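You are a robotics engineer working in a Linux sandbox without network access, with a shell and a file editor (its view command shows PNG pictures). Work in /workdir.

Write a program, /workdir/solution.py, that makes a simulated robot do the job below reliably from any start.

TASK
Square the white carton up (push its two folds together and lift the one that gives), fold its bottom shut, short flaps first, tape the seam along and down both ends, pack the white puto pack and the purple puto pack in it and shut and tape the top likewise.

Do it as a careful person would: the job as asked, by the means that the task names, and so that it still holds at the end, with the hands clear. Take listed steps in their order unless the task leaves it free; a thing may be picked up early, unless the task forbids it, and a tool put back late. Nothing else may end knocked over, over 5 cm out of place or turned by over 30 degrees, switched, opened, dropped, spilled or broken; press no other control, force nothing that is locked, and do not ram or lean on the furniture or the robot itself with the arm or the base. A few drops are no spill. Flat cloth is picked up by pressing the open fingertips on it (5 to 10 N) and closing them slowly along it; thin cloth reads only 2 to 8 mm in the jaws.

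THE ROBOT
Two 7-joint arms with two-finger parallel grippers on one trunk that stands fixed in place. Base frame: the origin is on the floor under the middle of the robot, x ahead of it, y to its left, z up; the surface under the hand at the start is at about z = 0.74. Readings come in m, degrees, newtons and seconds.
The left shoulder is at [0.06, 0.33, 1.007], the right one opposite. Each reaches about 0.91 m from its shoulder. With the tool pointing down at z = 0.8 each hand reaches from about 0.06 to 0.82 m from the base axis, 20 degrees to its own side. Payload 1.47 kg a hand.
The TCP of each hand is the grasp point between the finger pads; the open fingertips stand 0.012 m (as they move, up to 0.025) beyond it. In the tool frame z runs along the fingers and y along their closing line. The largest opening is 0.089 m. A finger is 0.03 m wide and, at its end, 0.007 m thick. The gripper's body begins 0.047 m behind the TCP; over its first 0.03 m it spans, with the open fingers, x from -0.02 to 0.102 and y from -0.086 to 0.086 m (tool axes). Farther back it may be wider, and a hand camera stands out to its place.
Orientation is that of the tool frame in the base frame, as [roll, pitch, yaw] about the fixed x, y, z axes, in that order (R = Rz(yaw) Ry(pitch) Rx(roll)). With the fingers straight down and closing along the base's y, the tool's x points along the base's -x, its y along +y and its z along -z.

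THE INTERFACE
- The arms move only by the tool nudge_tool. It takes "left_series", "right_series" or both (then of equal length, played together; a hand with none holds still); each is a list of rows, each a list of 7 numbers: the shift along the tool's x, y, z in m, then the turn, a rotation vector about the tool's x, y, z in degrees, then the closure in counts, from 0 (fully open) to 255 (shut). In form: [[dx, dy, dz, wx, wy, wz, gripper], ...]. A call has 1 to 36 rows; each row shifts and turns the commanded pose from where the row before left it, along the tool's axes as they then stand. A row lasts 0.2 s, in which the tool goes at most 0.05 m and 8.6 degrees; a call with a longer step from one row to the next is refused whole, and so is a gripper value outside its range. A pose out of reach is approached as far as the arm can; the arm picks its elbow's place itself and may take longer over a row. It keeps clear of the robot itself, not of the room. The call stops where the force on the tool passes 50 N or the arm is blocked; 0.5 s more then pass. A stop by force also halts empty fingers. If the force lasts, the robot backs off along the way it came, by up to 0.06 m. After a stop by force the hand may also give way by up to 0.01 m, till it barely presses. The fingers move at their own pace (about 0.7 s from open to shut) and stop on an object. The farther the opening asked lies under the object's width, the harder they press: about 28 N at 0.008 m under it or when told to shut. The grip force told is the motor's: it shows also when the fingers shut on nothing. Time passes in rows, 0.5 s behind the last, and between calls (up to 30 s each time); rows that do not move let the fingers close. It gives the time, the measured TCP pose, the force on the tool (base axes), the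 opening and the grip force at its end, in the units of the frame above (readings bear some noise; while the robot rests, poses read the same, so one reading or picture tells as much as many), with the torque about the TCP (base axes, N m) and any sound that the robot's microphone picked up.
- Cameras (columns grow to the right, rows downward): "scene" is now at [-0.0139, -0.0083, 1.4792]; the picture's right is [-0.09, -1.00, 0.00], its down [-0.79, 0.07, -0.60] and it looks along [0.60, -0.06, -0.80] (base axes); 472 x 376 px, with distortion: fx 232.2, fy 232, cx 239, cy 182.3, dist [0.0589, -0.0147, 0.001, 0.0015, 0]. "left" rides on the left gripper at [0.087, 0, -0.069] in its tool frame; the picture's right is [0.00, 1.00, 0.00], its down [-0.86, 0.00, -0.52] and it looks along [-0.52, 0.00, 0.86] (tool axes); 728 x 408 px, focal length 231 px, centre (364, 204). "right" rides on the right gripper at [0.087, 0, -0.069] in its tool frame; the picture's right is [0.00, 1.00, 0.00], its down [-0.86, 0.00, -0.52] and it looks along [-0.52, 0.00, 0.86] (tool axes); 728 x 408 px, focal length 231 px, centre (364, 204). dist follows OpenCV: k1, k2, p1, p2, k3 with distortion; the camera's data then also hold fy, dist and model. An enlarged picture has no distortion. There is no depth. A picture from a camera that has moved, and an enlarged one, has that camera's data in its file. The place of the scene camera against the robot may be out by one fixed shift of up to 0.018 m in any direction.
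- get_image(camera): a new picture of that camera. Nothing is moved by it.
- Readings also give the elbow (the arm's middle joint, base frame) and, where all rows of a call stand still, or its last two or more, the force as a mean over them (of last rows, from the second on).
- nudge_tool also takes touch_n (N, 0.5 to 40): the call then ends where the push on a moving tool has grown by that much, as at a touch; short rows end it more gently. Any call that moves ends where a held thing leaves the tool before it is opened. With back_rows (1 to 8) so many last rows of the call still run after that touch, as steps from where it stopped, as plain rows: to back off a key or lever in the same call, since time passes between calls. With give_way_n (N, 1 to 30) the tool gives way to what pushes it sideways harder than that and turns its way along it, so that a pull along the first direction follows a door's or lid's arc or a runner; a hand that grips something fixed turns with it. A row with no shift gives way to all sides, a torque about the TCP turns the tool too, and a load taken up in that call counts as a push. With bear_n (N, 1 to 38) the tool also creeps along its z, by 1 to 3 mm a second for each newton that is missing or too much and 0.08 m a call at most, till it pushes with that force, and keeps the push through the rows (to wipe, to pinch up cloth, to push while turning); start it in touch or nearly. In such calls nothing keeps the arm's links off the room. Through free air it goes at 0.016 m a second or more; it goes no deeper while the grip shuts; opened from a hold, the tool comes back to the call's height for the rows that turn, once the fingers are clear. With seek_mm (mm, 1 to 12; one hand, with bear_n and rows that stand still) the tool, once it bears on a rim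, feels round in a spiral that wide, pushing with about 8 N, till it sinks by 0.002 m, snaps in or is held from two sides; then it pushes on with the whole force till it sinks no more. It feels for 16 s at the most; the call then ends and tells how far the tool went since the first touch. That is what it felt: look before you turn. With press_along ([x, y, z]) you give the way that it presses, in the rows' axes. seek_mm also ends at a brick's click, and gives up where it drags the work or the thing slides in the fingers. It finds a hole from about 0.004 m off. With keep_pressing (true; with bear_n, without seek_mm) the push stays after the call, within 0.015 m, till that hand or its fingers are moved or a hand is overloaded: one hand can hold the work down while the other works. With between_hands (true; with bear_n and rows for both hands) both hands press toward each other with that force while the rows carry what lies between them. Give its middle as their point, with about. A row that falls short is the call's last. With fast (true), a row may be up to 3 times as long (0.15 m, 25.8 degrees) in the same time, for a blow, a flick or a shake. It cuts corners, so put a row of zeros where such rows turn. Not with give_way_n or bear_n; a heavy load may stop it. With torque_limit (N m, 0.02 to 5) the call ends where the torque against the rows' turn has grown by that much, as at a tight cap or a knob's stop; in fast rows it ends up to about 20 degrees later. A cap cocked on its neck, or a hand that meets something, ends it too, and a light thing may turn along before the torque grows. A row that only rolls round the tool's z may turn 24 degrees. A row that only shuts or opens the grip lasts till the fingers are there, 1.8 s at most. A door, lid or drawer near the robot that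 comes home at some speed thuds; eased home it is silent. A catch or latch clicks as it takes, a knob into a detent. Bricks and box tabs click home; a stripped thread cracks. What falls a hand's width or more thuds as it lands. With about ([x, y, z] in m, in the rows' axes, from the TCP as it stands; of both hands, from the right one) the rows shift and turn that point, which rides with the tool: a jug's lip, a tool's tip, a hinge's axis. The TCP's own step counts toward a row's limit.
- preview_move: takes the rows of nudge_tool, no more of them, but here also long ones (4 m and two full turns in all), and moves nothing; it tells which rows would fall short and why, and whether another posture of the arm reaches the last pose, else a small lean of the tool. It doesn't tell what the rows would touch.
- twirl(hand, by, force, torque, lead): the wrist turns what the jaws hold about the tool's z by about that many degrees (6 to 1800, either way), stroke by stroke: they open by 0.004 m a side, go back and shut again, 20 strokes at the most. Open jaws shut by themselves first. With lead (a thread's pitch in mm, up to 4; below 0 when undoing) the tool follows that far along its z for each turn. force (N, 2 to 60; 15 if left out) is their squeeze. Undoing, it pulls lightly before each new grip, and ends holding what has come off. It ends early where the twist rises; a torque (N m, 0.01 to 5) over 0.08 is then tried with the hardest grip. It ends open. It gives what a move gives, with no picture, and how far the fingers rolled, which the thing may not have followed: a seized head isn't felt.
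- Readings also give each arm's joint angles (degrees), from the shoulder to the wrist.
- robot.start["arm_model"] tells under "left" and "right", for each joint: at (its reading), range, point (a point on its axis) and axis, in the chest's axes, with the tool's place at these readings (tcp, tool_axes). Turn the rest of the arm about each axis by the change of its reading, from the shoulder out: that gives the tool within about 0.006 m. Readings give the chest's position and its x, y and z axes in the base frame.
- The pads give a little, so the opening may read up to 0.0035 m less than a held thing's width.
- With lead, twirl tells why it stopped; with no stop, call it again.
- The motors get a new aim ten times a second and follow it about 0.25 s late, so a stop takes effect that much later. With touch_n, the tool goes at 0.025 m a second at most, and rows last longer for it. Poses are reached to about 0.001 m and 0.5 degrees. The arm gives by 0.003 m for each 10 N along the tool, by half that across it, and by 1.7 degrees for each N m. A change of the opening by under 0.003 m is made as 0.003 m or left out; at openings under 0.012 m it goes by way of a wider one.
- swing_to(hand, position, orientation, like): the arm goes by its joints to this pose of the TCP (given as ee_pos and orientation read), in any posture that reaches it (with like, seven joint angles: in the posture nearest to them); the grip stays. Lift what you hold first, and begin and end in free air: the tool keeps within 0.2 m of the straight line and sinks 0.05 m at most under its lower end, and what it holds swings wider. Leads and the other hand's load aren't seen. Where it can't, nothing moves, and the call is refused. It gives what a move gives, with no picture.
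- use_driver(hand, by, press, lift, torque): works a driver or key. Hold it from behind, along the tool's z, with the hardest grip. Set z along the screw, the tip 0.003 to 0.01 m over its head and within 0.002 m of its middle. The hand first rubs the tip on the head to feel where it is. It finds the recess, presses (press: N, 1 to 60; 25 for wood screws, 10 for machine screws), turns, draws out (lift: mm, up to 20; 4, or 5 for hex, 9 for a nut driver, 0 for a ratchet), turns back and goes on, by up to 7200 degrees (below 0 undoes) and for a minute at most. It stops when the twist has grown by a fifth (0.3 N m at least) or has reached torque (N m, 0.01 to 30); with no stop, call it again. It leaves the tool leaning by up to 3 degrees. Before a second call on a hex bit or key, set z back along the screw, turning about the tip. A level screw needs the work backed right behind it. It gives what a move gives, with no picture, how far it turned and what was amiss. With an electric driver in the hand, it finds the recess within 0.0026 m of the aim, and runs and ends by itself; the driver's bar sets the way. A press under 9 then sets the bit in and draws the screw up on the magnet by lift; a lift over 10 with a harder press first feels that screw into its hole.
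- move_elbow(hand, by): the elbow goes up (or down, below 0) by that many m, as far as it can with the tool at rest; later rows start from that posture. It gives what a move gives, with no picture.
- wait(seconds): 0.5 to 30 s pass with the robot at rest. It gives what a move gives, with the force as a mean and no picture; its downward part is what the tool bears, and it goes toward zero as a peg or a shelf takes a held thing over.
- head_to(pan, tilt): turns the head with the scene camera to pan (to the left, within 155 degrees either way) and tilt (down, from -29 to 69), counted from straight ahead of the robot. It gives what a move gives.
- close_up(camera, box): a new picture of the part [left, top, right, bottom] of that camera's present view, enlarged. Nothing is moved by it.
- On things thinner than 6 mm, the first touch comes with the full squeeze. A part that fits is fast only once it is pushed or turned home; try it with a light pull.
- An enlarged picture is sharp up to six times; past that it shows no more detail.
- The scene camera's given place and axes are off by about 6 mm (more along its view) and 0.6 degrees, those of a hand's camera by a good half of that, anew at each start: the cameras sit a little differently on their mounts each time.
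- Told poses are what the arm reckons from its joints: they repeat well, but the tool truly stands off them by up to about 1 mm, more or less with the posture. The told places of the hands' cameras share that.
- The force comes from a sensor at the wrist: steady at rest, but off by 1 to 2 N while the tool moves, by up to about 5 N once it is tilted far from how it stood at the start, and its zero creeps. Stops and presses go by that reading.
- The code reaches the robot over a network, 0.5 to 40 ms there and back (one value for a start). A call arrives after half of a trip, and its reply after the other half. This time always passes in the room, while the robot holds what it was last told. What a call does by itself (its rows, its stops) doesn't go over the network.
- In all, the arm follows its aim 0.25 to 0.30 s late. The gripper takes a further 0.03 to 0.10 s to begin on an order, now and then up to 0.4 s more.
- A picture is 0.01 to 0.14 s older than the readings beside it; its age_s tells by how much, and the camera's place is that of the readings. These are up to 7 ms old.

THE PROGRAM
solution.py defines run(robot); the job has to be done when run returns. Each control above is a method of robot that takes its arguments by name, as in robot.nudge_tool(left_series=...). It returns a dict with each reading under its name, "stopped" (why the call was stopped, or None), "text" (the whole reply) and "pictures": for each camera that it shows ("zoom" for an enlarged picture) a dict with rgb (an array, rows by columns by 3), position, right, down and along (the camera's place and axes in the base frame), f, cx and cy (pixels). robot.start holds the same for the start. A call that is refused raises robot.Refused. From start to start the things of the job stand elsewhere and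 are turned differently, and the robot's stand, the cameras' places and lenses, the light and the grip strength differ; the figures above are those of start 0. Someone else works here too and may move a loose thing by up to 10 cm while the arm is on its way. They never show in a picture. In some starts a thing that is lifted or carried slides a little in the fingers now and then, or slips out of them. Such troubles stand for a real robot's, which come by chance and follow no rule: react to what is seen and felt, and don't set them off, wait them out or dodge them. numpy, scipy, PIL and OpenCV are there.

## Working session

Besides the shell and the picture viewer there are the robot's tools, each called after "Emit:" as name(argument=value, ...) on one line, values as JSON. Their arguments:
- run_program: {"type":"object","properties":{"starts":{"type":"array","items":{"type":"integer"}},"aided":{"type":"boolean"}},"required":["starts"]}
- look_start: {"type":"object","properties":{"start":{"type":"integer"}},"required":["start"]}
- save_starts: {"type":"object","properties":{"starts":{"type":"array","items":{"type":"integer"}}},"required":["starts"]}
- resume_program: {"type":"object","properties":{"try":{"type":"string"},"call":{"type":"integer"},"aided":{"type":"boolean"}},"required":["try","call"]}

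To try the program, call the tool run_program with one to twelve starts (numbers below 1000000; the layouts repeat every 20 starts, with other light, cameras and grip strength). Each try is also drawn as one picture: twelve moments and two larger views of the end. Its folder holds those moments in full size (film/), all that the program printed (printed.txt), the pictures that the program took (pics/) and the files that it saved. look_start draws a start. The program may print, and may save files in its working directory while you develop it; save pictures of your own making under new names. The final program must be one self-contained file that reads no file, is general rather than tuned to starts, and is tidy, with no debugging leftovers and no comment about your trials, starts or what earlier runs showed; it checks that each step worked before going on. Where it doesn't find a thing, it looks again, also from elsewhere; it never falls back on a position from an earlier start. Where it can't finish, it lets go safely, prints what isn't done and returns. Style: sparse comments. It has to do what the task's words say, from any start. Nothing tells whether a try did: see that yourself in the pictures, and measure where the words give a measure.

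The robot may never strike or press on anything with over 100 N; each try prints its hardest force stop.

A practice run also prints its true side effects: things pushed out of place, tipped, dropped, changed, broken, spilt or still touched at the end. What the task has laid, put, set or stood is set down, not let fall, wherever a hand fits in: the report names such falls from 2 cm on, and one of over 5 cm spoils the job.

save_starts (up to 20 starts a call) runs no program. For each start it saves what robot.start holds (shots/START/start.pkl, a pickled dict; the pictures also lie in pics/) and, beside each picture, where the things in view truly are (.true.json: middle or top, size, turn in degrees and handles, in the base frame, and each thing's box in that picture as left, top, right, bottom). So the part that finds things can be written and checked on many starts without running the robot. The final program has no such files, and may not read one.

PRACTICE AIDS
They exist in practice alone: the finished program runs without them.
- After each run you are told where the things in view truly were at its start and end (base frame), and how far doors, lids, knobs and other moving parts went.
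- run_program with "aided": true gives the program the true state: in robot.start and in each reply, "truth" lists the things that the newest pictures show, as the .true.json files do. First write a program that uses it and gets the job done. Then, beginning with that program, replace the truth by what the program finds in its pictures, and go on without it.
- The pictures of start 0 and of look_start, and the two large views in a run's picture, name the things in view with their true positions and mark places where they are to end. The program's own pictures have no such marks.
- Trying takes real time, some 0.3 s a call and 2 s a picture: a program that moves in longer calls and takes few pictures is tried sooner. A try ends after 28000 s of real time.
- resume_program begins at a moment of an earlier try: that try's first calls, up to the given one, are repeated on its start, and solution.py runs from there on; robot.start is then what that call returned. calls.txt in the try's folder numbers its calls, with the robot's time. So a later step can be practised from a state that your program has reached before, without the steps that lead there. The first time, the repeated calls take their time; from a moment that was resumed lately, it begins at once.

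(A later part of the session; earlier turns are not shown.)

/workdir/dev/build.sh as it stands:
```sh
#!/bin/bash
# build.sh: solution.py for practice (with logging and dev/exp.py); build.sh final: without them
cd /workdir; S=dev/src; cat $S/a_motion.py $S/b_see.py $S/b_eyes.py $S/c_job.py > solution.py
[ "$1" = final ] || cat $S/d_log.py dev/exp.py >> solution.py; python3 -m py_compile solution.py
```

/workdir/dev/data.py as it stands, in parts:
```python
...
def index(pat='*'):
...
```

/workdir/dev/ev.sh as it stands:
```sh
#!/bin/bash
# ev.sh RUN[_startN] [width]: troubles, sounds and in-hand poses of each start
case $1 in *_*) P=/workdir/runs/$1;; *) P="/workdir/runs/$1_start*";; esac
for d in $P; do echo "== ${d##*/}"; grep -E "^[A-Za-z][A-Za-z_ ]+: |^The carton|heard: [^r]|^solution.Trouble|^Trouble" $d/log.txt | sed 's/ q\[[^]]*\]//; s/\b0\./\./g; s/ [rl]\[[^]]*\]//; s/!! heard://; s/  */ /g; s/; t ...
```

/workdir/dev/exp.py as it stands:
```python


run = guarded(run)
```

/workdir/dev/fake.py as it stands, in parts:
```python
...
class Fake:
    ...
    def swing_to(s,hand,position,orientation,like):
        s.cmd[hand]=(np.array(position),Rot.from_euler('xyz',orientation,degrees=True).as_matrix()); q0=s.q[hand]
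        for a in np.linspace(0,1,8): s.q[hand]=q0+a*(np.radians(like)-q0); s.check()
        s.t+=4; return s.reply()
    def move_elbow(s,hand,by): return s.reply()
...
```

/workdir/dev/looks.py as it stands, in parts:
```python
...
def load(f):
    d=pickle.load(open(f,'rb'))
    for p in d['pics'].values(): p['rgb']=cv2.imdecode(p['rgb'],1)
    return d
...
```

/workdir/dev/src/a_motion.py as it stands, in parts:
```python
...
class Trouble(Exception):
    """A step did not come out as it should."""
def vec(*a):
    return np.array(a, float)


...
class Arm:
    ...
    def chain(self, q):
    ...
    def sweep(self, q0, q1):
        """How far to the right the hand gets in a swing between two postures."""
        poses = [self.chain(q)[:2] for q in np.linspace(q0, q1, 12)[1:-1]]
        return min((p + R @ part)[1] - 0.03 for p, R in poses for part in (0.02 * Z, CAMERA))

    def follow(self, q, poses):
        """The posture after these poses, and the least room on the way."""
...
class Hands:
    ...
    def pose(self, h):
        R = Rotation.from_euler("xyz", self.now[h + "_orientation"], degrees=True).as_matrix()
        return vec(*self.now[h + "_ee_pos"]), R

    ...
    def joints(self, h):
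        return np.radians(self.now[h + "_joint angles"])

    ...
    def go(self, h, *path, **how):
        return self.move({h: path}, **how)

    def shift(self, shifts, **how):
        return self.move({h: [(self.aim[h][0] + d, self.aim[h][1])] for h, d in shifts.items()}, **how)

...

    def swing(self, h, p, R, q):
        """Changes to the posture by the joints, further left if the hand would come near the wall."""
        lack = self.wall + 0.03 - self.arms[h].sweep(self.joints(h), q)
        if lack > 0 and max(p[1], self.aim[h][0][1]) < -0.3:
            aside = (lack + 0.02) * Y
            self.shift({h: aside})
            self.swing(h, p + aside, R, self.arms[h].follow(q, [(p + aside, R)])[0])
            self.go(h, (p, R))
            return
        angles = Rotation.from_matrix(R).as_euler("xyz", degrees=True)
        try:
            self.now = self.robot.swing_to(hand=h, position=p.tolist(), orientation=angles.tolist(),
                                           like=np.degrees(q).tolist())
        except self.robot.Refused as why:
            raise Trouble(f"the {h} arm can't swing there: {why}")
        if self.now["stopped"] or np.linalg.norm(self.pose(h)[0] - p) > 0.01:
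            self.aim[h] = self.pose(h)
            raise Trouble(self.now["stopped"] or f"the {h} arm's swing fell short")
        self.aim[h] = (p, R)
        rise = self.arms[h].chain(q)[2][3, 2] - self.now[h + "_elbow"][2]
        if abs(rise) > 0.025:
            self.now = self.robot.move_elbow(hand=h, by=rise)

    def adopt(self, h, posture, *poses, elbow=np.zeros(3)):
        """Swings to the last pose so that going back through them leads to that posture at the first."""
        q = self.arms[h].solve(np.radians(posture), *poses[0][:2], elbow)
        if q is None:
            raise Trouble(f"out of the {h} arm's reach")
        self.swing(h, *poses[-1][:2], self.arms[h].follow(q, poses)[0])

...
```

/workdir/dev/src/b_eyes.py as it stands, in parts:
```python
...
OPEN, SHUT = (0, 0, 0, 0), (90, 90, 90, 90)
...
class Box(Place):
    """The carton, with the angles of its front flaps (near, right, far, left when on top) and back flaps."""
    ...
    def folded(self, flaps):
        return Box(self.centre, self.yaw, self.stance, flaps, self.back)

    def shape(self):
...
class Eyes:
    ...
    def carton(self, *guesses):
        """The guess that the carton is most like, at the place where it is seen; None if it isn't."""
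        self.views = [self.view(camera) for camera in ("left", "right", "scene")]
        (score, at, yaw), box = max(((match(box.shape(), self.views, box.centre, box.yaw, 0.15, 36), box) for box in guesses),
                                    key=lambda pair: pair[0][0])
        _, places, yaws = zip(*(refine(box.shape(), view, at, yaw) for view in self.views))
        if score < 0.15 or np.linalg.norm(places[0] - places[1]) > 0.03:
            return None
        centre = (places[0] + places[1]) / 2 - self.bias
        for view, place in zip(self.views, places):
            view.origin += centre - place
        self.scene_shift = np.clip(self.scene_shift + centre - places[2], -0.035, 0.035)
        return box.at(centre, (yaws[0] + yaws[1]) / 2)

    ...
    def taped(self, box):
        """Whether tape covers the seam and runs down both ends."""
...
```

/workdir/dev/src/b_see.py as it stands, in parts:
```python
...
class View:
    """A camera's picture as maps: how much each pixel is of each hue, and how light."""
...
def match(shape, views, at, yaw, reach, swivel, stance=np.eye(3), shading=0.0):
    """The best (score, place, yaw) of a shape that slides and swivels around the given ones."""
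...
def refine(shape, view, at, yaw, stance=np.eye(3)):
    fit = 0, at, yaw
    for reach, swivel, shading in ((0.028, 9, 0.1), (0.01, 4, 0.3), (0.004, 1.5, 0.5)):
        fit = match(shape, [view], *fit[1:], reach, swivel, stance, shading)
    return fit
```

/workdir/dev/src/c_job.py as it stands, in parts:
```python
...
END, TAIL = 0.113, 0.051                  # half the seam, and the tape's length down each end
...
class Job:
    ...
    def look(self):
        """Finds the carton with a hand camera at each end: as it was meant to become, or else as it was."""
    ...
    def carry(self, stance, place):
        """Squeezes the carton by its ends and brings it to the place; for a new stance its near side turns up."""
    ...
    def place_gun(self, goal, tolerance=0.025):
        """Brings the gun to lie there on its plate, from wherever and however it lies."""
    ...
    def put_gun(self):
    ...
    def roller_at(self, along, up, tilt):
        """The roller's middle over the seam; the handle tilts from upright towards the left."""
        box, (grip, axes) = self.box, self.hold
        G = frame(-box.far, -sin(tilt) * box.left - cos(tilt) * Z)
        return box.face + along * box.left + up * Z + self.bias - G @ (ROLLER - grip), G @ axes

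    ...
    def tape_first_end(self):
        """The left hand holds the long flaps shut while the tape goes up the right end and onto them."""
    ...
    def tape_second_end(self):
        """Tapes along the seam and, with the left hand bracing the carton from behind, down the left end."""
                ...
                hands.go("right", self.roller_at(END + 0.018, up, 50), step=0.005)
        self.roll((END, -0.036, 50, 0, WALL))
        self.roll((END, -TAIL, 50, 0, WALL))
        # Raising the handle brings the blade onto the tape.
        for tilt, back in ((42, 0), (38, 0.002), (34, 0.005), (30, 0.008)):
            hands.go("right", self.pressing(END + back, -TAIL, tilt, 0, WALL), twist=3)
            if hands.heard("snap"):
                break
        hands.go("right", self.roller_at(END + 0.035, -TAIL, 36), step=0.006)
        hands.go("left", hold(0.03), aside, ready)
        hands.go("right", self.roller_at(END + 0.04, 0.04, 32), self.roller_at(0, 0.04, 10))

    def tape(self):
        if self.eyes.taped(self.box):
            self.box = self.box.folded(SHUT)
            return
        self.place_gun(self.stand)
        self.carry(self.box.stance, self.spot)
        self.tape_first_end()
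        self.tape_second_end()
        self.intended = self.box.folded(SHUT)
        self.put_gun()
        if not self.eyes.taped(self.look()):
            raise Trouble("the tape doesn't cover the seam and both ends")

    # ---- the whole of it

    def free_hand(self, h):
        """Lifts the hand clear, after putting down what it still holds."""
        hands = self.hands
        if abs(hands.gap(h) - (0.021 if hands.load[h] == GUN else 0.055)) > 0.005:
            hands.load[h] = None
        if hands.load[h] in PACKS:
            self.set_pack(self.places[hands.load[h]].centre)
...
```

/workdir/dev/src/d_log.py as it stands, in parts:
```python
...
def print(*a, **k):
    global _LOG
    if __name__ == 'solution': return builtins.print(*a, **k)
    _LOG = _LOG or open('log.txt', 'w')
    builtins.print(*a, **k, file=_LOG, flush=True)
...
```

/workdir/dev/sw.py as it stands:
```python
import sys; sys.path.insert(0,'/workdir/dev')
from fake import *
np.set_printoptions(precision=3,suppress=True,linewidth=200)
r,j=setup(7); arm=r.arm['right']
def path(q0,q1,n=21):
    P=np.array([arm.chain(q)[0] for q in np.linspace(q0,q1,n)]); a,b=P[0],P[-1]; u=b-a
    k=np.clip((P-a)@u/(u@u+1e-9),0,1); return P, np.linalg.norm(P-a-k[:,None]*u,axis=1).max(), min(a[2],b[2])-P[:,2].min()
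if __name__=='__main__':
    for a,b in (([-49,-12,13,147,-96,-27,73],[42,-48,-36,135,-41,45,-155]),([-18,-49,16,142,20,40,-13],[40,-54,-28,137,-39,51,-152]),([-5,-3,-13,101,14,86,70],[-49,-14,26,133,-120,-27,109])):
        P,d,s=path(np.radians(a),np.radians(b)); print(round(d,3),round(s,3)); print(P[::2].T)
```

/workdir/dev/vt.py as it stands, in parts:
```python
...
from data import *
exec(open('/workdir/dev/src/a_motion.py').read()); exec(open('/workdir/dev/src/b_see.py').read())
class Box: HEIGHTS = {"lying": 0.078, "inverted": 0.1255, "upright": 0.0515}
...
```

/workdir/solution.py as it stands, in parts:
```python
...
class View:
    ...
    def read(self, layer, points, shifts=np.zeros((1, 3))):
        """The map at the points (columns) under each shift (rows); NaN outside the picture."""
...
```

View /workdir/runs/064_start27/film.png

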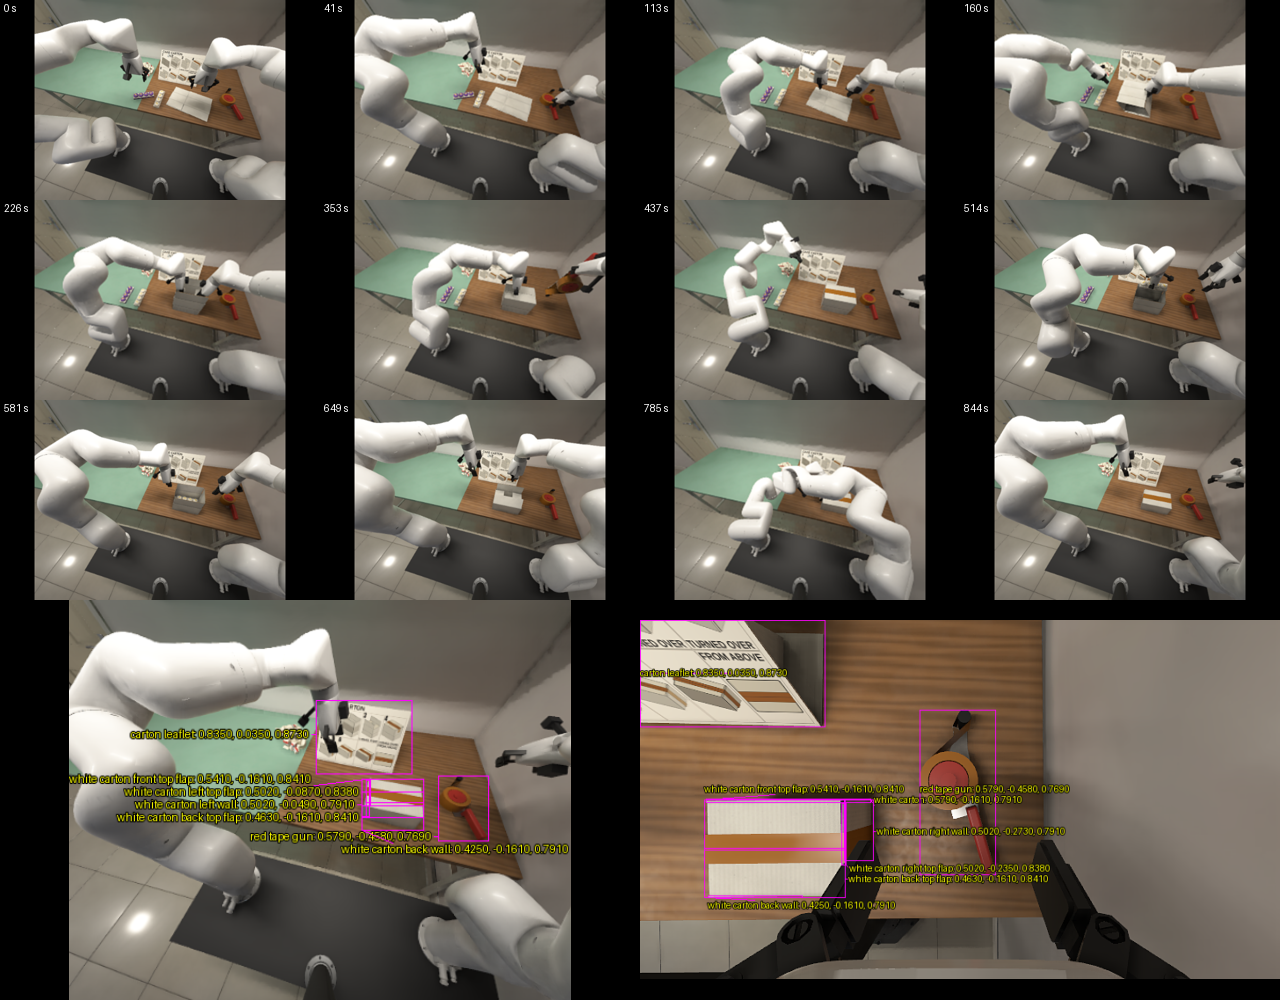

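```bash
cd /workdir
cat > /tmp/a.py <<'E'
import sys; sys.path.insert(0,'/workdir/dev')
import sw; from sw import *
from looks import load
sw.arm=r.arm['left']
P,d,s=path(np.radians([-37,73,99,57,-17,109,-81]),np.radians([5,-2,16,103,15,74,107])); print(d,s); print(P[::2].T)
def views(run,n): return [M.View((L:=load(f'runs/{run}/view{k:03d}.pkl'))['pics'][L['camera']],L['shift']*(L['camera']=='scene')) for k in (n-2,n-1,n)]
import re
for run in ('064_start20','064_start25','064_start27','064_start34'):
    Ls=[l.split() for l in open(f'runs/{run}/log.txt') if re.match(r'   V\d+ carton',l)]
    k=[i for i,l in enumerate(Ls) if l[2]=='lying']; idx=[k[1] if len(k)>1 else [i for i,l in enumerate(Ls) if l[0]=='V75'][0]]
    if len(k)>1: idx+=[k[1]+1]
    for i in idx:
        n=int(Ls[i][0][1:]); V=views(run,n); bx=float(re.findall(r'0\.\d+',' '.join(Ls[i][3:5]))[0]); o=[]
        for st,fl,bk in (('inverted',M.SHUT,0),('lying',M.OPEN,90),('upright',M.OPEN,90)):
            b=M.Box(M.vec(bx,-.09),0,st,fl,bk); sc,at,yaw=M.match(b.shape(),V,b.centre,0,.15,36)
            rf=[M.refine(b.shape(),v,at,yaw) for v in V]
            o.append(f'{st} {sc:.2f} {np.array([x[0] for x in rf]).round(2)} d{np.linalg.norm(rf[0][1]-rf[1][1]):.3f}')
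        print(run,n,Ls[i][2],*o,sep=' | ')
E
python3 /tmp/a.py; for d in runs/05[789]_start* runs/06[14]_start*; do n=$(grep -E "^[0-9]+ .*left the tool" $d/log.txt | awk '{printf "%s %s z=%s; ",$1,$2,$5}' | sed 's/:[0-9]*//g'); [ -n "$n" ] && echo "${d:5} $n"; done
```

```text
0.10164351022692655 0.07216223156693147
[[0.576 0.555 0.533 0.514 0.499 0.49  0.487 0.488 0.492 0.496 0.499]
 [0.178 0.121 0.078 0.049 0.033 0.028 0.031 0.042 0.058 0.078 0.101]
 [1.097 1.083 1.064 1.044 1.025 1.012 1.007 1.011 1.025 1.049 1.079]]
064_start20 | 75 | inverted | inverted 0.39 [0.43 0.3  0.67] d0.045 | lying 0.51 [0.65 0.45 0.79] d0.001 | upright 0.39 [0.27 0.17 0.58] d0.001
064_start25 | 75 | lying | inverted 0.32 [0.49 0.23 0.48] d0.015 | lying 0.52 [0.67 0.4  0.58] d0.001 | upright 0.35 [0.27 0.15 0.42] d0.001
064_start25 | 81 | upright | inverted 0.49 [0.63 0.34 0.37] d0.006 | lying 0.33 [0.57 0.31 0.32] d0.072 | upright 0.45 [0.62 0.32 0.38] d0.004
064_start27 | 82 | lying | inverted 0.33 [0.35 0.27 0.79] d0.041 | lying 0.52 [0.54 0.37 0.87] d0.008 | upright 0.36 [0.19 0.12 0.64] d0.007
064_start27 | 88 | upright | inverted 0.33 [0.32 0.22 0.58] d0.004 | lying 0.28 [0.33 0.19 0.54] d0.075 | upright 0.35 [0.32 0.19 0.58] d0.005
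064_start34 | 75 | lying | inverted 0.41 [0.36 0.35 0.71] d0.049 | lying 0.52 [0.42 0.47 0.82] d0.004 | upright 0.39 [0.19 0.15 0.6 ] d0.007
064_start34 | 81 | upright | inverted 0.45 [0.41 0.35 0.59] d0.002 | lying 0.35 [0.35 0.31 0.52] d0.075 | upright 0.41 [0.36 0.3  0.56] d0.004
057_start26 275 take_gun z=0.958]; 
059_start25 376 put_gun z=-0.355; 523 pack z=0.895]; 
059_start27 365 put_gun z=1.094]; 
059_start30 263 take_gun z=1.08; 
059_start33 365 put_gun z=0.859]; 
059_start35 269 take_gun z=1.138]; 
059_start39 287 roll z=1.065]; 
061_start27 397 take_gun z=0.912]; 539 take_gun z=0.955]; 580 take_gun z=0.934]; 650 free_hand z=1.145]; 
064_start27 82 set_pack z=0.871]; 
```

```bash
cd /workdir && python3 - <<'E'
p='dev/src/a_motion.py'; s=open(p).read()
a=s.index("    def swing(self, h, p, R, q):"); b=s.index("    def adopt(")
s=s[:a]+'''    def swing(self, h, p, R, q, halve=True):
        """Changes to the posture by the joints: further left if the wall is near, in halves if need be."""
        arm, start = self.arms[h], self.aim[h][0]
        lack = self.wall + 0.03 - arm.sweep(self.joints(h), q)
        if lack > 0 and max(p[1], start[1]) < -0.3:
            aside = (lack + 0.02) * Y
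            self.shift({h: aside})
            self.swing(h, p + aside, R, arm.follow(q, [(p + aside, R)])[0], halve)
            return self.go(h, (p, R))
        angles = Rotation.from_matrix(R).as_euler("xyz", degrees=True)
        try:
            self.now = self.robot.swing_to(hand=h, position=p.tolist(), orientation=angles.tolist(),
                                           like=np.degrees(q).tolist())
        except self.robot.Refused as why:
            halfway = (self.joints(h) + q) / 2
            at, axes = arm.chain(halfway)[:2]
            if not halve or np.linalg.norm(at - (start + p) / 2) > 0.25:
                raise Trouble(f"the {h} arm can't swing there: {why}")
            self.swing(h, vec(*at[:2], max(at[2], min(p[2], start[2]))), axes, halfway, False)
            return self.swing(h, p, R, q, False)
        if self.now["stopped"] or np.linalg.norm(self.pose(h)[0] - p) > 0.01:
            self.aim[h] = self.pose(h)
            raise Trouble(self.now["stopped"] or f"the {h} arm's swing fell short")
        self.aim[h] = (p, R)
        rise = arm.chain(q)[2][3, 2] - self.now[h + "_elbow"][2]
        if abs(rise) > 0.025:
            self.now = self.robot.move_elbow(hand=h, by=rise)

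'''+s[b:]
open(p,'w').write(s)

p='dev/src/b_eyes.py'; s=open(p).read()
a=s.index("        (score, at, yaw), box = max(((match(box.shape(), self.views"); b=s.index("        centre = (places[0] + places[1]) / 2")
s=s[:a]+'''        fits = []
        for box in guesses:
            _, at, yaw = match(box.shape(), self.views, box.centre, box.yaw, 0.15, 36)
            scores, places, yaws = zip(*(refine(box.shape(), view, at, yaw) for view in self.views))
            fits.append((np.mean(scores) * np.exp(-np.linalg.norm(places[0] - places[1]) / 0.03), box, places, yaws))
        score, box, places, yaws = max(fits, key=lambda fit: fit[0])
        if score < 0.15:
            return None
'''+s[b:]
open(p,'w').write(s)

p='dev/src/c_job.py'; s=open(p).read()
a=s.index("    def tape(self):"); b=s.index("    # ---- the whole of it")
s=s[:a]+'''    def tape(self):
        if not self.eyes.taped(self.box):
            self.place_gun(self.stand)
            self.carry(self.box.stance, self.spot)
            self.tape_first_end()
            self.tape_second_end()
            self.put_gun()
            if not self.eyes.taped(self.look()):
                raise Trouble("the tape doesn't cover the seam and both ends")
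        self.box = self.box.folded(SHUT)

'''+s[b:]
s=s.replace('''        hands.go("right", self.roller_at(END + 0.035, -TAIL, 36), step=0.006)
''','''        self.intended = box.folded(SHUT)
        hands.go("right", self.roller_at(END + 0.035, -TAIL, 36), step=0.006)
''')
open(p,'w').write(s)
E
dev/build.sh; cat > dev/tc.py <<'E'
"""Agreement-weighted scores of all the carton looks of runs."""
import sys,re,glob; sys.path.insert(0,'/workdir/dev'); sys.path.insert(0,'/workdir')
import solution as M, numpy as np
from looks import load
from multiprocessing import Pool
def views(run,n): return [M.View((L:=load(f'{run}/view{k:03d}.pkl'))['pics'][L['camera']],L['shift']*(L['camera']=='scene')) for k in (n-2,n-1,n)]
def one(a):
    run,l=a; m=re.match(r'   V(\d+) carton (\w+) \[ *(\S+) +(\S+) *\] (\S+)',l); n,st=int(m[1]),m[2]; V=views(run,n); best=0
    fl=[M.OPEN] if st in('flat','lying') else [M.OPEN,(0,65,0,65),(47,87,0,87),(47,87,47,87),M.SHUT]
    for f in fl:
      for bk in ((0,90) if st=='lying' else (90,) if st=='upright' else (0,)):
        b=M.Box(M.vec(float(m[3]),float(m[4])),float(m[5]),st,f,bk)
        s,p,y=zip(*(M.refine(b.shape(),v,b.centre,b.yaw) for v in V)); best=max(best,np.mean(s)*np.exp(-np.linalg.norm(p[0]-p[1])/.03))
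    return f'{st[:2]}{best:.2f}'
if __name__=='__main__':
    with Pool(2) as P:
        for run in sorted(glob.glob(f'runs/{sys.argv[1]}*')):
            print(run[5:],*P.map(one,[(run,l) for l in open(run+'/log.txt') if re.match(r'   V\d+ carton [a-z]',l)]))
E
time python3 dev/tc.py 064
```

```text
064_start20 fl0.63 fl0.62 ly0.61 in0.49 in0.51 in0.56 in0.60 in0.61 in0.42 in0.22
064_start25 fl0.47 fl0.56 ly0.49 in0.33 in0.39 in0.41 in0.44 in0.43 in0.32 ly0.54 up0.39 up0.38 up0.38 up0.36 up0.40 up0.43 up0.44 up0.43 up0.29
064_start27 fl0.54 fl0.55 fl0.53 ly0.36 in0.21 in0.41 in0.43 in0.36 in0.37 in0.30 ly0.46 up0.28 up0.29 up0.28 up0.41 up0.45 up0.42 up0.41 up0.29
064_start34 fl0.57 fl0.60 ly0.47 in0.37 in0.45 in0.53 in0.44 in0.40 in0.34 ly0.51 up0.36 up0.35 up0.34 up0.45 up0.52 up0.49 up0.51 up0.34
real	1m22.759s
user	2m15.442s
sys	0m1.409s
```

```bash
cd /workdir && sed -i 's/if score < 0.15:/if score < 0.11:/' dev/src/b_eyes.py && dev/build.sh
```

```text
(no output)
```

Emit:
run_program(starts=[42,43,44,46,48,50])

```text
start 42: the program ran to its end; ended at 894 s after 521 calls; force stops 0; side effects: none; picture: runs/065_start42/film.png
truly, at the start (base frame, m): white carton middle [0.415, -0.238, 0.741], turned -117.0 degrees; white puto pack middle [0.467, -0.045, 0.762], turned -7.0 degrees; white carton inside top [0.375, -0.218, 0.818], turned -117.0 degrees; purple puto pack middle [0.381, 0.123, 0.762], turned 143.0 degrees; white carton back top flap middle [0.424, -0.412, 0.75], turned to 0.0 degrees (shut 90.0, open 0.0); white carton back wall middle [0.346, -0.372, 0.75], turned to 178.0 degrees (shut 90.0, open 0.0); white carton front top flap middle [0.493, -0.279, 0.741], turned to 0.0 degrees (shut 90.0, open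 0.0); white carton left top flap middle [0.506, -0.246, 0.748], turned to 0.0 degrees (shut 90.0, open 0.0); white carton left wall middle [0.431, -0.207, 0.748], turned to 2.0 degrees (shut 90.0, open 0.0); white carton back bottom flap middle [0.268, -0.331, 0.75], turned to 0.0 degrees (shut 90.0, open 0.0); white carton front bottom flap middle [0.337, -0.198, 0.741], turned to 0.0 degrees (shut 90.0, open 0.0); white carton left bottom flap middle [0.356, -0.168, 0.748], turned to 0.0 degrees (shut 90.0, open 0.0); carton leaflet middle [0.715, -0.232, 0.873], turned -88.0 degrees; steamer cloth middle [0.772, 0.215, 0.767], its own corners [[0.694, 0.268, 0.743], [0.661, 0.164, 0.742], [0.806, 0.144, 0.74], [0.8, 0.353, 0.787]], 25% lying open; red tape gun middle [0.48, -0.55, 0.769], turned 9.0 degrees
truly, at the end (base frame, m): white carton middle [0.488, -0.16, 0.791], turned -90.0 degrees; red tape gun middle [0.481, -0.554, 0.769], turned 7.0 degrees; white carton left top flap middle [0.412, -0.086, 0.838], turned to 89.9 degrees (shut 90.0, open 0.0); white carton left wall middle [0.412, -0.048, 0.791], turned to 89.9 degrees (shut 90.0, open 0.0); white carton back top flap middle [0.373, -0.16, 0.841], turned to 90.1 degrees (shut 90.0, open 0.0); white carton front top flap middle [0.45, -0.16, 0.841], turned to 90.2 degrees (shut 90.0, open 0.0); white carton right wall middle [0.411, -0.272, 0.791], turned to 89.9 degrees (shut 90.0, open 0.0); white carton right top flap middle [0.412, -0.234, 0.838], turned to 89.9 degrees (shut 90.0, open 0.0); white carton back wall middle [0.335, -0.16, 0.791], turned to 90.1 degrees (shut 90.0, open 0.0)
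truly, parts that move: white carton back top flap turns from 90 (shut) to 0 (open) degrees: 0 at the start, -3.3 to 90.3 on the way, 90.1 at the end; white carton back wall turns from 90 (shut) to 0 (open) degrees: 178 at the start, 45.1 to 178 on the way, 90.1 at the end; white carton front top flap turns from 90 (shut) to 0 (open) degrees: 0 at the start, -1.5 to 90.3 on the way, 90.2 at the end; white carton left top flap turns from 90 (shut) to 0 (open) degrees: 0 at the start, 0 to 114 on the way, 89.9 at the end; white carton left wall turns from 90 (shut) to 0 (open) degrees: 2 at the start, 2 to 134.9 on the way, 89.9 at the end; white carton back bottom flap turns from 90 (shut) to 0 (open) degrees: 0 at the start, -0.6 to 90.3 on the way, 90 at the end; white carton front bottom flap turns from 90 (shut) to 0 (open) degrees: 0 at the start, -0.6 to 90.3 on the way, 90 at the end; white carton left bottom flap turns from 90 (shut) to 0 (open) degrees: 0 at the start, 0 to 116 on the way, 89.7 at the end

start 43: the program ran to its end; ended at 1145 s after 582 calls; force stops 0; side effects: pressed on wallx- with the arm or base; picture: runs/065_start43/film.png
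truly, at the start (base frame, m): white carton middle [0.366, -0.015, 0.741], turned -90.0 degrees; white puto pack middle [0.424, 0.156, 0.762], turned 0.0 degrees; white carton inside top [0.321, -0.015, 0.818], turned -90.0 degrees; purple puto pack middle [0.381, 0.318, 0.762], turned 57.0 degrees; white carton left wall middle [0.366, 0.02, 0.748], turned to 2.0 degrees (shut 90.0, open 0.0); white carton back wall middle [0.366, -0.165, 0.75], turned to 178.0 degrees (shut 90.0, open 0.0); white carton front top flap middle [0.454, -0.015, 0.741], turned to 0.0 degrees (shut 90.0, open 0.0); white carton left top flap middle [0.451, 0.02, 0.748], turned to 0.0 degrees (shut 90.0, open 0.0); white carton back top flap middle [0.454, -0.165, 0.75], turned to 0.0 degrees (shut 90.0, open 0.0); white carton front bottom flap middle [0.278, -0.015, 0.741], turned to 0.0 degrees (shut 90.0, open 0.0); white carton left bottom flap middle [0.281, 0.02, 0.748], turned to 0.0 degrees (shut 90.0, open 0.0); white carton back bottom flap middle [0.278, -0.165, 0.75], turned to 0.0 degrees (shut 90.0, open 0.0); carton leaflet middle [0.735, -0.09, 0.873], turned -90.0 degrees; red tape gun middle [0.39, -0.416, 0.769], turned 10.0 degrees
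truly, at the end (base frame, m): white carton middle [0.49, -0.161, 0.791], turned -90.0 degrees; white carton right top flap middle [0.413, -0.235, 0.838], turned to 89.9 degrees (shut 90.0, open 0.0); red tape gun middle [0.393, -0.411, 0.769], turned 9.0 degrees; white carton left top flap middle [0.413, -0.088, 0.838], turned to 89.9 degrees (shut 90.0, open 0.0); white carton right wall middle [0.413, -0.273, 0.791], turned to 89.9 degrees (shut 90.0, open 0.0); white carton left wall middle [0.413, -0.05, 0.791], turned to 89.9 degrees (shut 90.0, open 0.0); white carton back top flap middle [0.374, -0.161, 0.841], turned to 90.1 degrees (shut 90.0, open 0.0); white carton front top flap middle [0.452, -0.161, 0.841], turned to 90.2 degrees (shut 90.0, open 0.0); white carton back wall middle [0.336, -0.162, 0.791], turned to 90.1 degrees (shut 90.0, open 0.0); carton leaflet middle [0.735, -0.09, 0.873], turned -90.0 degrees
truly, parts that move: white carton left wall turns from 90 (shut) to 0 (open) degrees: 2 at the start, 2 to 135 on the way, 89.9 at the end; white carton back wall turns from 90 (shut) to 0 (open) degrees: 178 at the start, 45 to 178 on the way, 90.1 at the end; white carton front top flap turns from 90 (shut) to 0 (open) degrees: 0 at the start, -1.5 to 90.3 on the way, 90.2 at the end; white carton left top flap turns from 90 (shut) to 0 (open) degrees: 0 at the start, 0 to 114.8 on the way, 89.9 at the end; white carton back top flap turns from 90 (shut) to 0 (open) degrees: 0 at the start, -3.1 to 90.3 on the way, 90.1 at the end; white carton front bottom flap turns from 90 (shut) to 0 (open) degrees: 0 at the start, 0 to 90.3 on the way, 90 at the end; white carton left bottom flap turns from 90 (shut) to 0 (open) degrees: 0 at the start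, 0 to 114.6 on the way, 89.7 at the end; white carton back bottom flap turns from 90 (shut) to 0 (open) degrees: 0 at the start, 0 to 90.3 on the way, 90 at the end

start 44: the program ran to its end; ended at 845 s after 477 calls; force stops 0; side effects: none; picture: runs/065_start44/film.png
truly, at the start (base frame, m): white carton middle [0.501, -0.062, 0.741], turned -114.0 degrees; white puto pack middle [0.546, 0.198, 0.762], turned 14.0 degrees; white carton inside top [0.461, -0.044, 0.818], turned -114.0 degrees; purple puto pack middle [0.474, 0.313, 0.762], turned 10.0 degrees; white carton left wall middle [0.515, -0.03, 0.748], turned to 2.0 degrees (shut 90.0, open 0.0); white carton front bottom flap middle [0.421, -0.027, 0.741], turned to 0.0 degrees (shut 90.0, open 0.0); white carton left bottom flap middle [0.438, 0.004, 0.748], turned to 0.0 degrees (shut 90.0, open 0.0); white carton back wall middle [0.442, -0.199, 0.75], turned to 178.0 degrees (shut 90.0, open 0.0); white carton back bottom flap middle [0.361, -0.164, 0.75], turned to 0.0 degrees (shut 90.0, open 0.0); white carton left top flap middle [0.593, -0.063, 0.748], turned to 0.0 degrees (shut 90.0, open 0.0); white carton front top flap middle [0.582, -0.097, 0.741], turned to 0.0 degrees (shut 90.0, open 0.0); white carton back top flap middle [0.522, -0.234, 0.75], turned to 0.0 degrees (shut 90.0, open 0.0); red tape gun middle [0.541, -0.434, 0.769], turned 27.0 degrees
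truly, at the end (base frame, m): white carton middle [0.534, -0.161, 0.791], turned -90.0 degrees; red tape gun middle [0.543, -0.437, 0.769], turned 27.0 degrees; white carton right top flap middle [0.457, -0.235, 0.838], turned to 90.0 degrees (shut 90.0, open 0.0); white carton left top flap middle [0.457, -0.088, 0.838], turned to 90.0 degrees (shut 90.0, open 0.0); white carton right wall middle [0.457, -0.273, 0.791], turned to 89.9 degrees (shut 90.0, open 0.0); white carton left wall middle [0.457, -0.05, 0.791], turned to 89.9 degrees (shut 90.0, open 0.0); white carton front top flap middle [0.496, -0.161, 0.841], turned to 90.3 degrees (shut 90.0, open 0.0); white carton back top flap middle [0.419, -0.161, 0.841], turned to 90.1 degrees (shut 90.0, open 0.0); white carton back wall middle [0.381, -0.161, 0.791], turned to 90.1 degrees (shut 90.0, open 0.0)
truly, parts that move: white carton left wall turns from 90 (shut) to 0 (open) degrees: 2 at the start, 2 to 134.9 on the way, 89.9 at the end; white carton front bottom flap turns from 90 (shut) to 0 (open) degrees: 0 at the start, 0 to 90.3 on the way, 90 at the end; white carton left bottom flap turns from 90 (shut) to 0 (open) degrees: 0 at the start, 0 to 118.6 on the way, 89.7 at the end; white carton back wall turns from 90 (shut) to 0 (open) degrees: 178 at the start, 45.1 to 178 on the way, 90.1 at the end; white carton back bottom flap turns from 90 (shut) to 0 (open) degrees: 0 at the start, 0 to 90.3 on the way, 90 at the end; white carton left top flap turns from 90 (shut) to 0 (open) degrees: 0 at the start, 0 to 116.1 on the way, 90 at the end; white carton front top flap turns from 90 (shut) to 0 (open) degrees: 0 at the start, -1.7 to 90.3 on the way, 90.3 at the end; white carton back top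 flap turns from 90 (shut) to 0 (open) degrees: 0 at the start, -2.9 to 90.3 on the way, 90.1 at the end

start 46: the program ran to its end; ended at 854 s after 491 calls; force stops 0; side effects: none; picture: runs/065_start46/film.png
truly, at the start (base frame, m): white carton middle [0.516, -0.015, 0.741], turned -90.0 degrees; white puto pack middle [0.546, 0.17, 0.762], turned -2.0 degrees; white carton inside top [0.471, -0.015, 0.818], turned -90.0 degrees; purple puto pack middle [0.616, 0.321, 0.762], turned -161.0 degrees; white carton back bottom flap middle [0.428, -0.165, 0.75], turned to 0.0 degrees (shut 90.0, open 0.0); white carton front bottom flap middle [0.428, -0.015, 0.741], turned to 0.0 degrees (shut 90.0, open 0.0); white carton left bottom flap middle [0.431, 0.02, 0.748], turned to 0.0 degrees (shut 90.0, open 0.0); white carton back wall middle [0.516, -0.165, 0.75], turned to 178.0 degrees (shut 90.0, open 0.0); white carton left wall middle [0.516, 0.02, 0.748], turned to 2.0 degrees (shut 90.0, open 0.0); white carton back top flap middle [0.604, -0.165, 0.75], turned to 0.0 degrees (shut 90.0, open 0.0); white carton left top flap middle [0.601, 0.02, 0.748], turned to 0.0 degrees (shut 90.0, open 0.0); white carton front top flap middle [0.604, -0.015, 0.741], turned to 0.0 degrees (shut 90.0, open 0.0)
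truly, at the end (base frame, m): white carton middle [0.573, -0.162, 0.791], turned -90.0 degrees; white carton right top flap middle [0.496, -0.236, 0.838], turned to 90.0 degrees (shut 90.0, open 0.0); red tape gun middle [0.541, -0.415, 0.769], turned 9.0 degrees; white carton right wall middle [0.496, -0.274, 0.791], turned to 89.8 degrees (shut 90.0, open 0.0); white carton left top flap middle [0.496, -0.089, 0.838], turned to 90.0 degrees (shut 90.0, open 0.0); white carton left wall middle [0.496, -0.051, 0.791], turned to 89.8 degrees (shut 90.0, open 0.0); white carton front top flap middle [0.535, -0.162, 0.841], turned to 90.3 degrees (shut 90.0, open 0.0); white carton back top flap middle [0.458, -0.163, 0.841], turned to 90.1 degrees (shut 90.0, open 0.0); white carton back wall middle [0.42, -0.162, 0.791], turned to 90.2 degrees (shut 90.0, open 0.0)
truly, parts that move: white carton back bottom flap turns from 90 (shut) to 0 (open) degrees: 0 at the start, 0 to 90.3 on the way, 90 at the end; white carton front bottom flap turns from 90 (shut) to 0 (open) degrees: 0 at the start, 0 to 90.3 on the way, 90 at the end; white carton left bottom flap turns from 90 (shut) to 0 (open) degrees: 0 at the start, 0 to 116.3 on the way, 89.7 at the end; white carton back wall turns from 90 (shut) to 0 (open) degrees: 178 at the start, 45 to 178 on the way, 90.2 at the end; white carton left wall turns from 90 (shut) to 0 (open) degrees: 2 at the start, 2 to 135 on the way, 89.8 at the end; white carton back top flap turns from 90 (shut) to 0 (open) degrees: 0 at the start, -3.1 to 90.3 on the way, 90.1 at the end; white carton left top flap turns from 90 (shut) to 0 (open) degrees: 0 at the start, 0 to 113.8 on the way, 90 at the end; white carton front top flap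 turns from 90 (shut) to 0 (open) degrees: 0 at the start, -1.5 to 90.3 on the way, 90.3 at the end

start 48: the program ran to its end; ended at 813 s after 468 calls; force stops 0; side effects: none; picture: runs/065_start48/film.png
truly, at the start (base frame, m): white carton middle [0.47, -0.127, 0.741], turned -65.0 degrees; white puto pack middle [0.543, 0.059, 0.762], turned -7.0 degrees; white carton inside top [0.429, -0.146, 0.818], turned -65.0 degrees; purple puto pack middle [0.456, 0.2, 0.762], turned 15.0 degrees; white carton left bottom flap middle [0.378, -0.131, 0.748], turned to 0.0 degrees (shut 90.0, open 0.0); white carton front bottom flap middle [0.39, -0.165, 0.741], turned to 0.0 degrees (shut 90.0, open 0.0); white carton left wall middle [0.455, -0.096, 0.748], turned to 2.0 degrees (shut 90.0, open 0.0); white carton back bottom flap middle [0.453, -0.3, 0.75], turned to 0.0 degrees (shut 90.0, open 0.0); white carton back wall middle [0.533, -0.263, 0.75], turned to 178.0 degrees (shut 90.0, open 0.0); white carton left top flap middle [0.532, -0.06, 0.748], turned to 0.0 degrees (shut 90.0, open 0.0); white carton front top flap middle [0.549, -0.09, 0.741], turned to 0.0 degrees (shut 90.0, open 0.0); steamer cloth middle [0.822, 0.315, 0.767], its own corners [[0.744, 0.368, 0.743], [0.711, 0.264, 0.742], [0.856, 0.244, 0.74], [0.85, 0.453, 0.787]], 25% lying open; white carton back top flap middle [0.613, -0.226, 0.75], turned to 0.0 degrees (shut 90.0, open 0.0); red tape gun middle [0.481, -0.487, 0.769], turned -3.0 degrees
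truly, at the end (base frame, m): white carton middle [0.56, -0.162, 0.791], turned -90.0 degrees; red tape gun middle [0.481, -0.488, 0.769], turned -3.0 degrees; white carton left top flap middle [0.483, -0.089, 0.838], turned to 90.0 degrees (shut 90.0, open 0.0); white carton left wall middle [0.483, -0.051, 0.791], turned to 89.9 degrees (shut 90.0, open 0.0); white carton right top flap middle [0.483, -0.236, 0.838], turned to 90.0 degrees (shut 90.0, open 0.0); white carton right wall middle [0.483, -0.274, 0.791], turned to 89.9 degrees (shut 90.0, open 0.0); white carton back top flap middle [0.444, -0.162, 0.841], turned to 90.1 degrees (shut 90.0, open 0.0); white carton front top flap middle [0.522, -0.162, 0.841], turned to 90.3 degrees (shut 90.0, open 0.0); white carton back wall middle [0.406, -0.162, 0.791], turned to 90.1 degrees (shut 90.0, open 0.0)
truly, parts that move: white carton left bottom flap turns from 90 (shut) to 0 (open) degrees: 0 at the start, 0 to 115.1 on the way, 89.7 at the end; white carton front bottom flap turns from 90 (shut) to 0 (open) degrees: 0 at the start, 0 to 90.3 on the way, 90 at the end; white carton left wall turns from 90 (shut) to 0 (open) degrees: 2 at the start, 2 to 135 on the way, 89.9 at the end; white carton back bottom flap turns from 90 (shut) to 0 (open) degrees: 0 at the start, 0 to 90.3 on the way, 90 at the end; white carton back wall turns from 90 (shut) to 0 (open) degrees: 178 at the start, 45 to 178 on the way, 90.1 at the end; white carton left top flap turns from 90 (shut) to 0 (open) degrees: 0 at the start, 0 to 115.7 on the way, 90 at the end; white carton front top flap turns from 90 (shut) to 0 (open) degrees: 0 at the start, -1.6 to 90.3 on the way, 90.3 at the end; white carton back top flap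 turns from 90 (shut) to 0 (open) degrees: 0 at the start, -3.9 to 90.3 on the way, 90.1 at the end

start 50: the program ran to its end; ended at 830 s after 478 calls; force stops 0; side effects: none; picture: runs/065_start50/film.png
truly, at the start (base frame, m): white puto pack middle [0.542, 0.16, 0.762], turned 176.0 degrees; white carton inside top [0.519, -0.021, 0.818], turned -106.0 degrees; purple puto pack middle [0.613, 0.263, 0.762], turned 13.0 degrees; white carton back bottom flap middle [0.436, -0.153, 0.75], turned to 0.0 degrees (shut 90.0, open 0.0); white carton back wall middle [0.52, -0.177, 0.75], turned to 178.0 degrees (shut 90.0, open 0.0); white carton front bottom flap middle [0.478, -0.009, 0.741], turned to 0.0 degrees (shut 90.0, open 0.0); white carton left bottom flap middle [0.491, 0.024, 0.748], turned to 0.0 degrees (shut 90.0, open 0.0); white carton left wall middle [0.572, 0.001, 0.748], turned to 2.0 degrees (shut 90.0, open 0.0); white carton back top flap middle [0.605, -0.202, 0.75], turned to 0.0 degrees (shut 90.0, open 0.0); white carton front top flap middle [0.647, -0.058, 0.741], turned to 0.0 degrees (shut 90.0, open 0.0); white carton left top flap middle [0.653, -0.023, 0.748], turned to 0.0 degrees (shut 90.0, open 0.0); red tape gun middle [0.547, -0.409, 0.769], turned -3.0 degrees
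truly, at the end (base frame, m): white carton middle [0.58, -0.161, 0.791], turned -90.0 degrees; white carton right top flap middle [0.503, -0.235, 0.838], turned to 90.0 degrees (shut 90.0, open 0.0); red tape gun middle [0.549, -0.409, 0.769], turned -3.0 degrees; white carton right wall middle [0.503, -0.273, 0.791], turned to 89.9 degrees (shut 90.0, open 0.0); white carton left top flap middle [0.503, -0.088, 0.838], turned to 90.0 degrees (shut 90.0, open 0.0); white carton left wall middle [0.503, -0.05, 0.791], turned to 89.9 degrees (shut 90.0, open 0.0); white carton front top flap middle [0.542, -0.161, 0.841], turned to 90.3 degrees (shut 90.0, open 0.0); white carton back top flap middle [0.465, -0.161, 0.841], turned to 90.1 degrees (shut 90.0, open 0.0); white carton back wall middle [0.427, -0.161, 0.791], turned to 90.1 degrees (shut 90.0, open 0.0)
truly, parts that move: white carton back bottom flap turns from 90 (shut) to 0 (open) degrees: 0 at the start, 0 to 90.3 on the way, 90 at the end; white carton back wall turns from 90 (shut) to 0 (open) degrees: 178 at the start, 45.2 to 178 on the way, 90.1 at the end; white carton front bottom flap turns from 90 (shut) to 0 (open) degrees: 0 at the start, 0 to 90.3 on the way, 90 at the end; white carton left bottom flap turns from 90 (shut) to 0 (open) degrees: 0 at the start, 0 to 118.1 on the way, 89.7 at the end; white carton left wall turns from 90 (shut) to 0 (open) degrees: 2 at the start, 2 to 134.8 on the way, 89.9 at the end; white carton back top flap turns from 90 (shut) to 0 (open) degrees: 0 at the start, -2.7 to 90.3 on the way, 90.1 at the end; white carton front top flap turns from 90 (shut) to 0 (open) degrees: 0 at the start, -1.9 to 90.3 on the way, 90.3 at the end; white carton left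 top flap turns from 90 (shut) to 0 (open) degrees: 0 at the start, 0 to 114.4 on the way, 90 at the end
```

```bash
cd /workdir; dev/ev.sh 065 100
```

```text
== 065_start42
403 tape_second_end:1237 F[.3 5.9 .2] snap ;tape the top: the tape gun has slid in the fingers;837 tape_second_end:1237 F[.2 6.3 3 ] snap ;The carton is squared, packed, shut and taped.;
== 065_start43
413 tape_second_end:1237 F[1.1 6.1 -.3] snap ;423 put_gun:1154 SW F[0 .3 4.2] thud stopped (right hand): the held thing left the tool ;tape the bottom: stopped (right hand): the held thing left the tool;lay the tape gun aside: (right hand): the held thing left the tool;1014 tape_second_end:1237 F[1.2 5.9 -.1] snap ;tape the top: (right hand): the arm was blocked;backing off: (right hand): the arm was blocked;backing off: (right hand): the arm was blocked;tape the top: (right hand): the arm was blocked;backing off: (right hand): the arm was blocked (forearm on something outside);backing off: (right hand): the arm was blocked (forearm on something outside);tape the top: (right hand): the arm was blocked (forearm on something outside);backing off: (right hand): the arm was blocked (forearm on something outside);backing off: (right hand): the arm was blocked;tape the top: (right hand): the arm was blocked;backing off: (right hand): the arm was blocked;backing off: (right hand): the arm was blocked;tape the top: (right hand): the arm was blocked (forearm on something outside);backing off: (right hand): the arm was blocked (forearm on something outside);backing off: (right hand): the arm was blocked;tape the top: (right hand): the arm was blocked;backing off: (right hand): the arm was blocked (forearm on something outside);backing off: (right hand): the arm was blocked;tape the top: (right hand): the arm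 was blocked (forearm on something outside);backing off: (right hand): the arm was blocked;1110 put_gun:1156 F[0 -.2 4.4] !! the right forearm leant on something, up to 40 N | heard: thud | h;backing off: (right hand): the arm was blocked;tape the top: (right hand): the arm was blocked;backing off: (right hand): the arm was blocked (forearm on something outside);The carton is squared, packed, shut and taped.;
== 065_start44
402 tape_second_end:1237 F[0 6.3 .7] snap ;788 tape_second_end:1237 F[.5 6 -.5] snap ;The carton is squared, packed, shut and taped.;
== 065_start46
397 tape_second_end:1237 F[.5 6 1.3] snap ;pack the white pack: (left hand): the held thing left the tool;800 tape_second_end:1237 F[.7 5.7 .3] snap ;The carton is squared, packed, shut and taped.;
== 065_start48
389 tape_second_end:1237 F[.6 6 1.3] snap ;763 roll:1180 F[0 6 .8] snap, rip ;764 tape_second_end:1237 F[-.1 6.7 -.7] snap ;779 put_gun:1156 F[-.2 0 3.9] thud row 6 (right hand): the held thing left the tool ;tape the top: (right hand): the held thing left the tool;The carton is squared, packed, shut and taped.;
== 065_start50
394 tape_second_end:1237 F[.8 5.2 .5] snap ;716 roll:1180 F[-.4 -5.4 .1] snap, rip ;773 tape_second_end:1237 F[.5 5.6 0 ] snap ;The carton is squared, packed, shut and taped.;
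```

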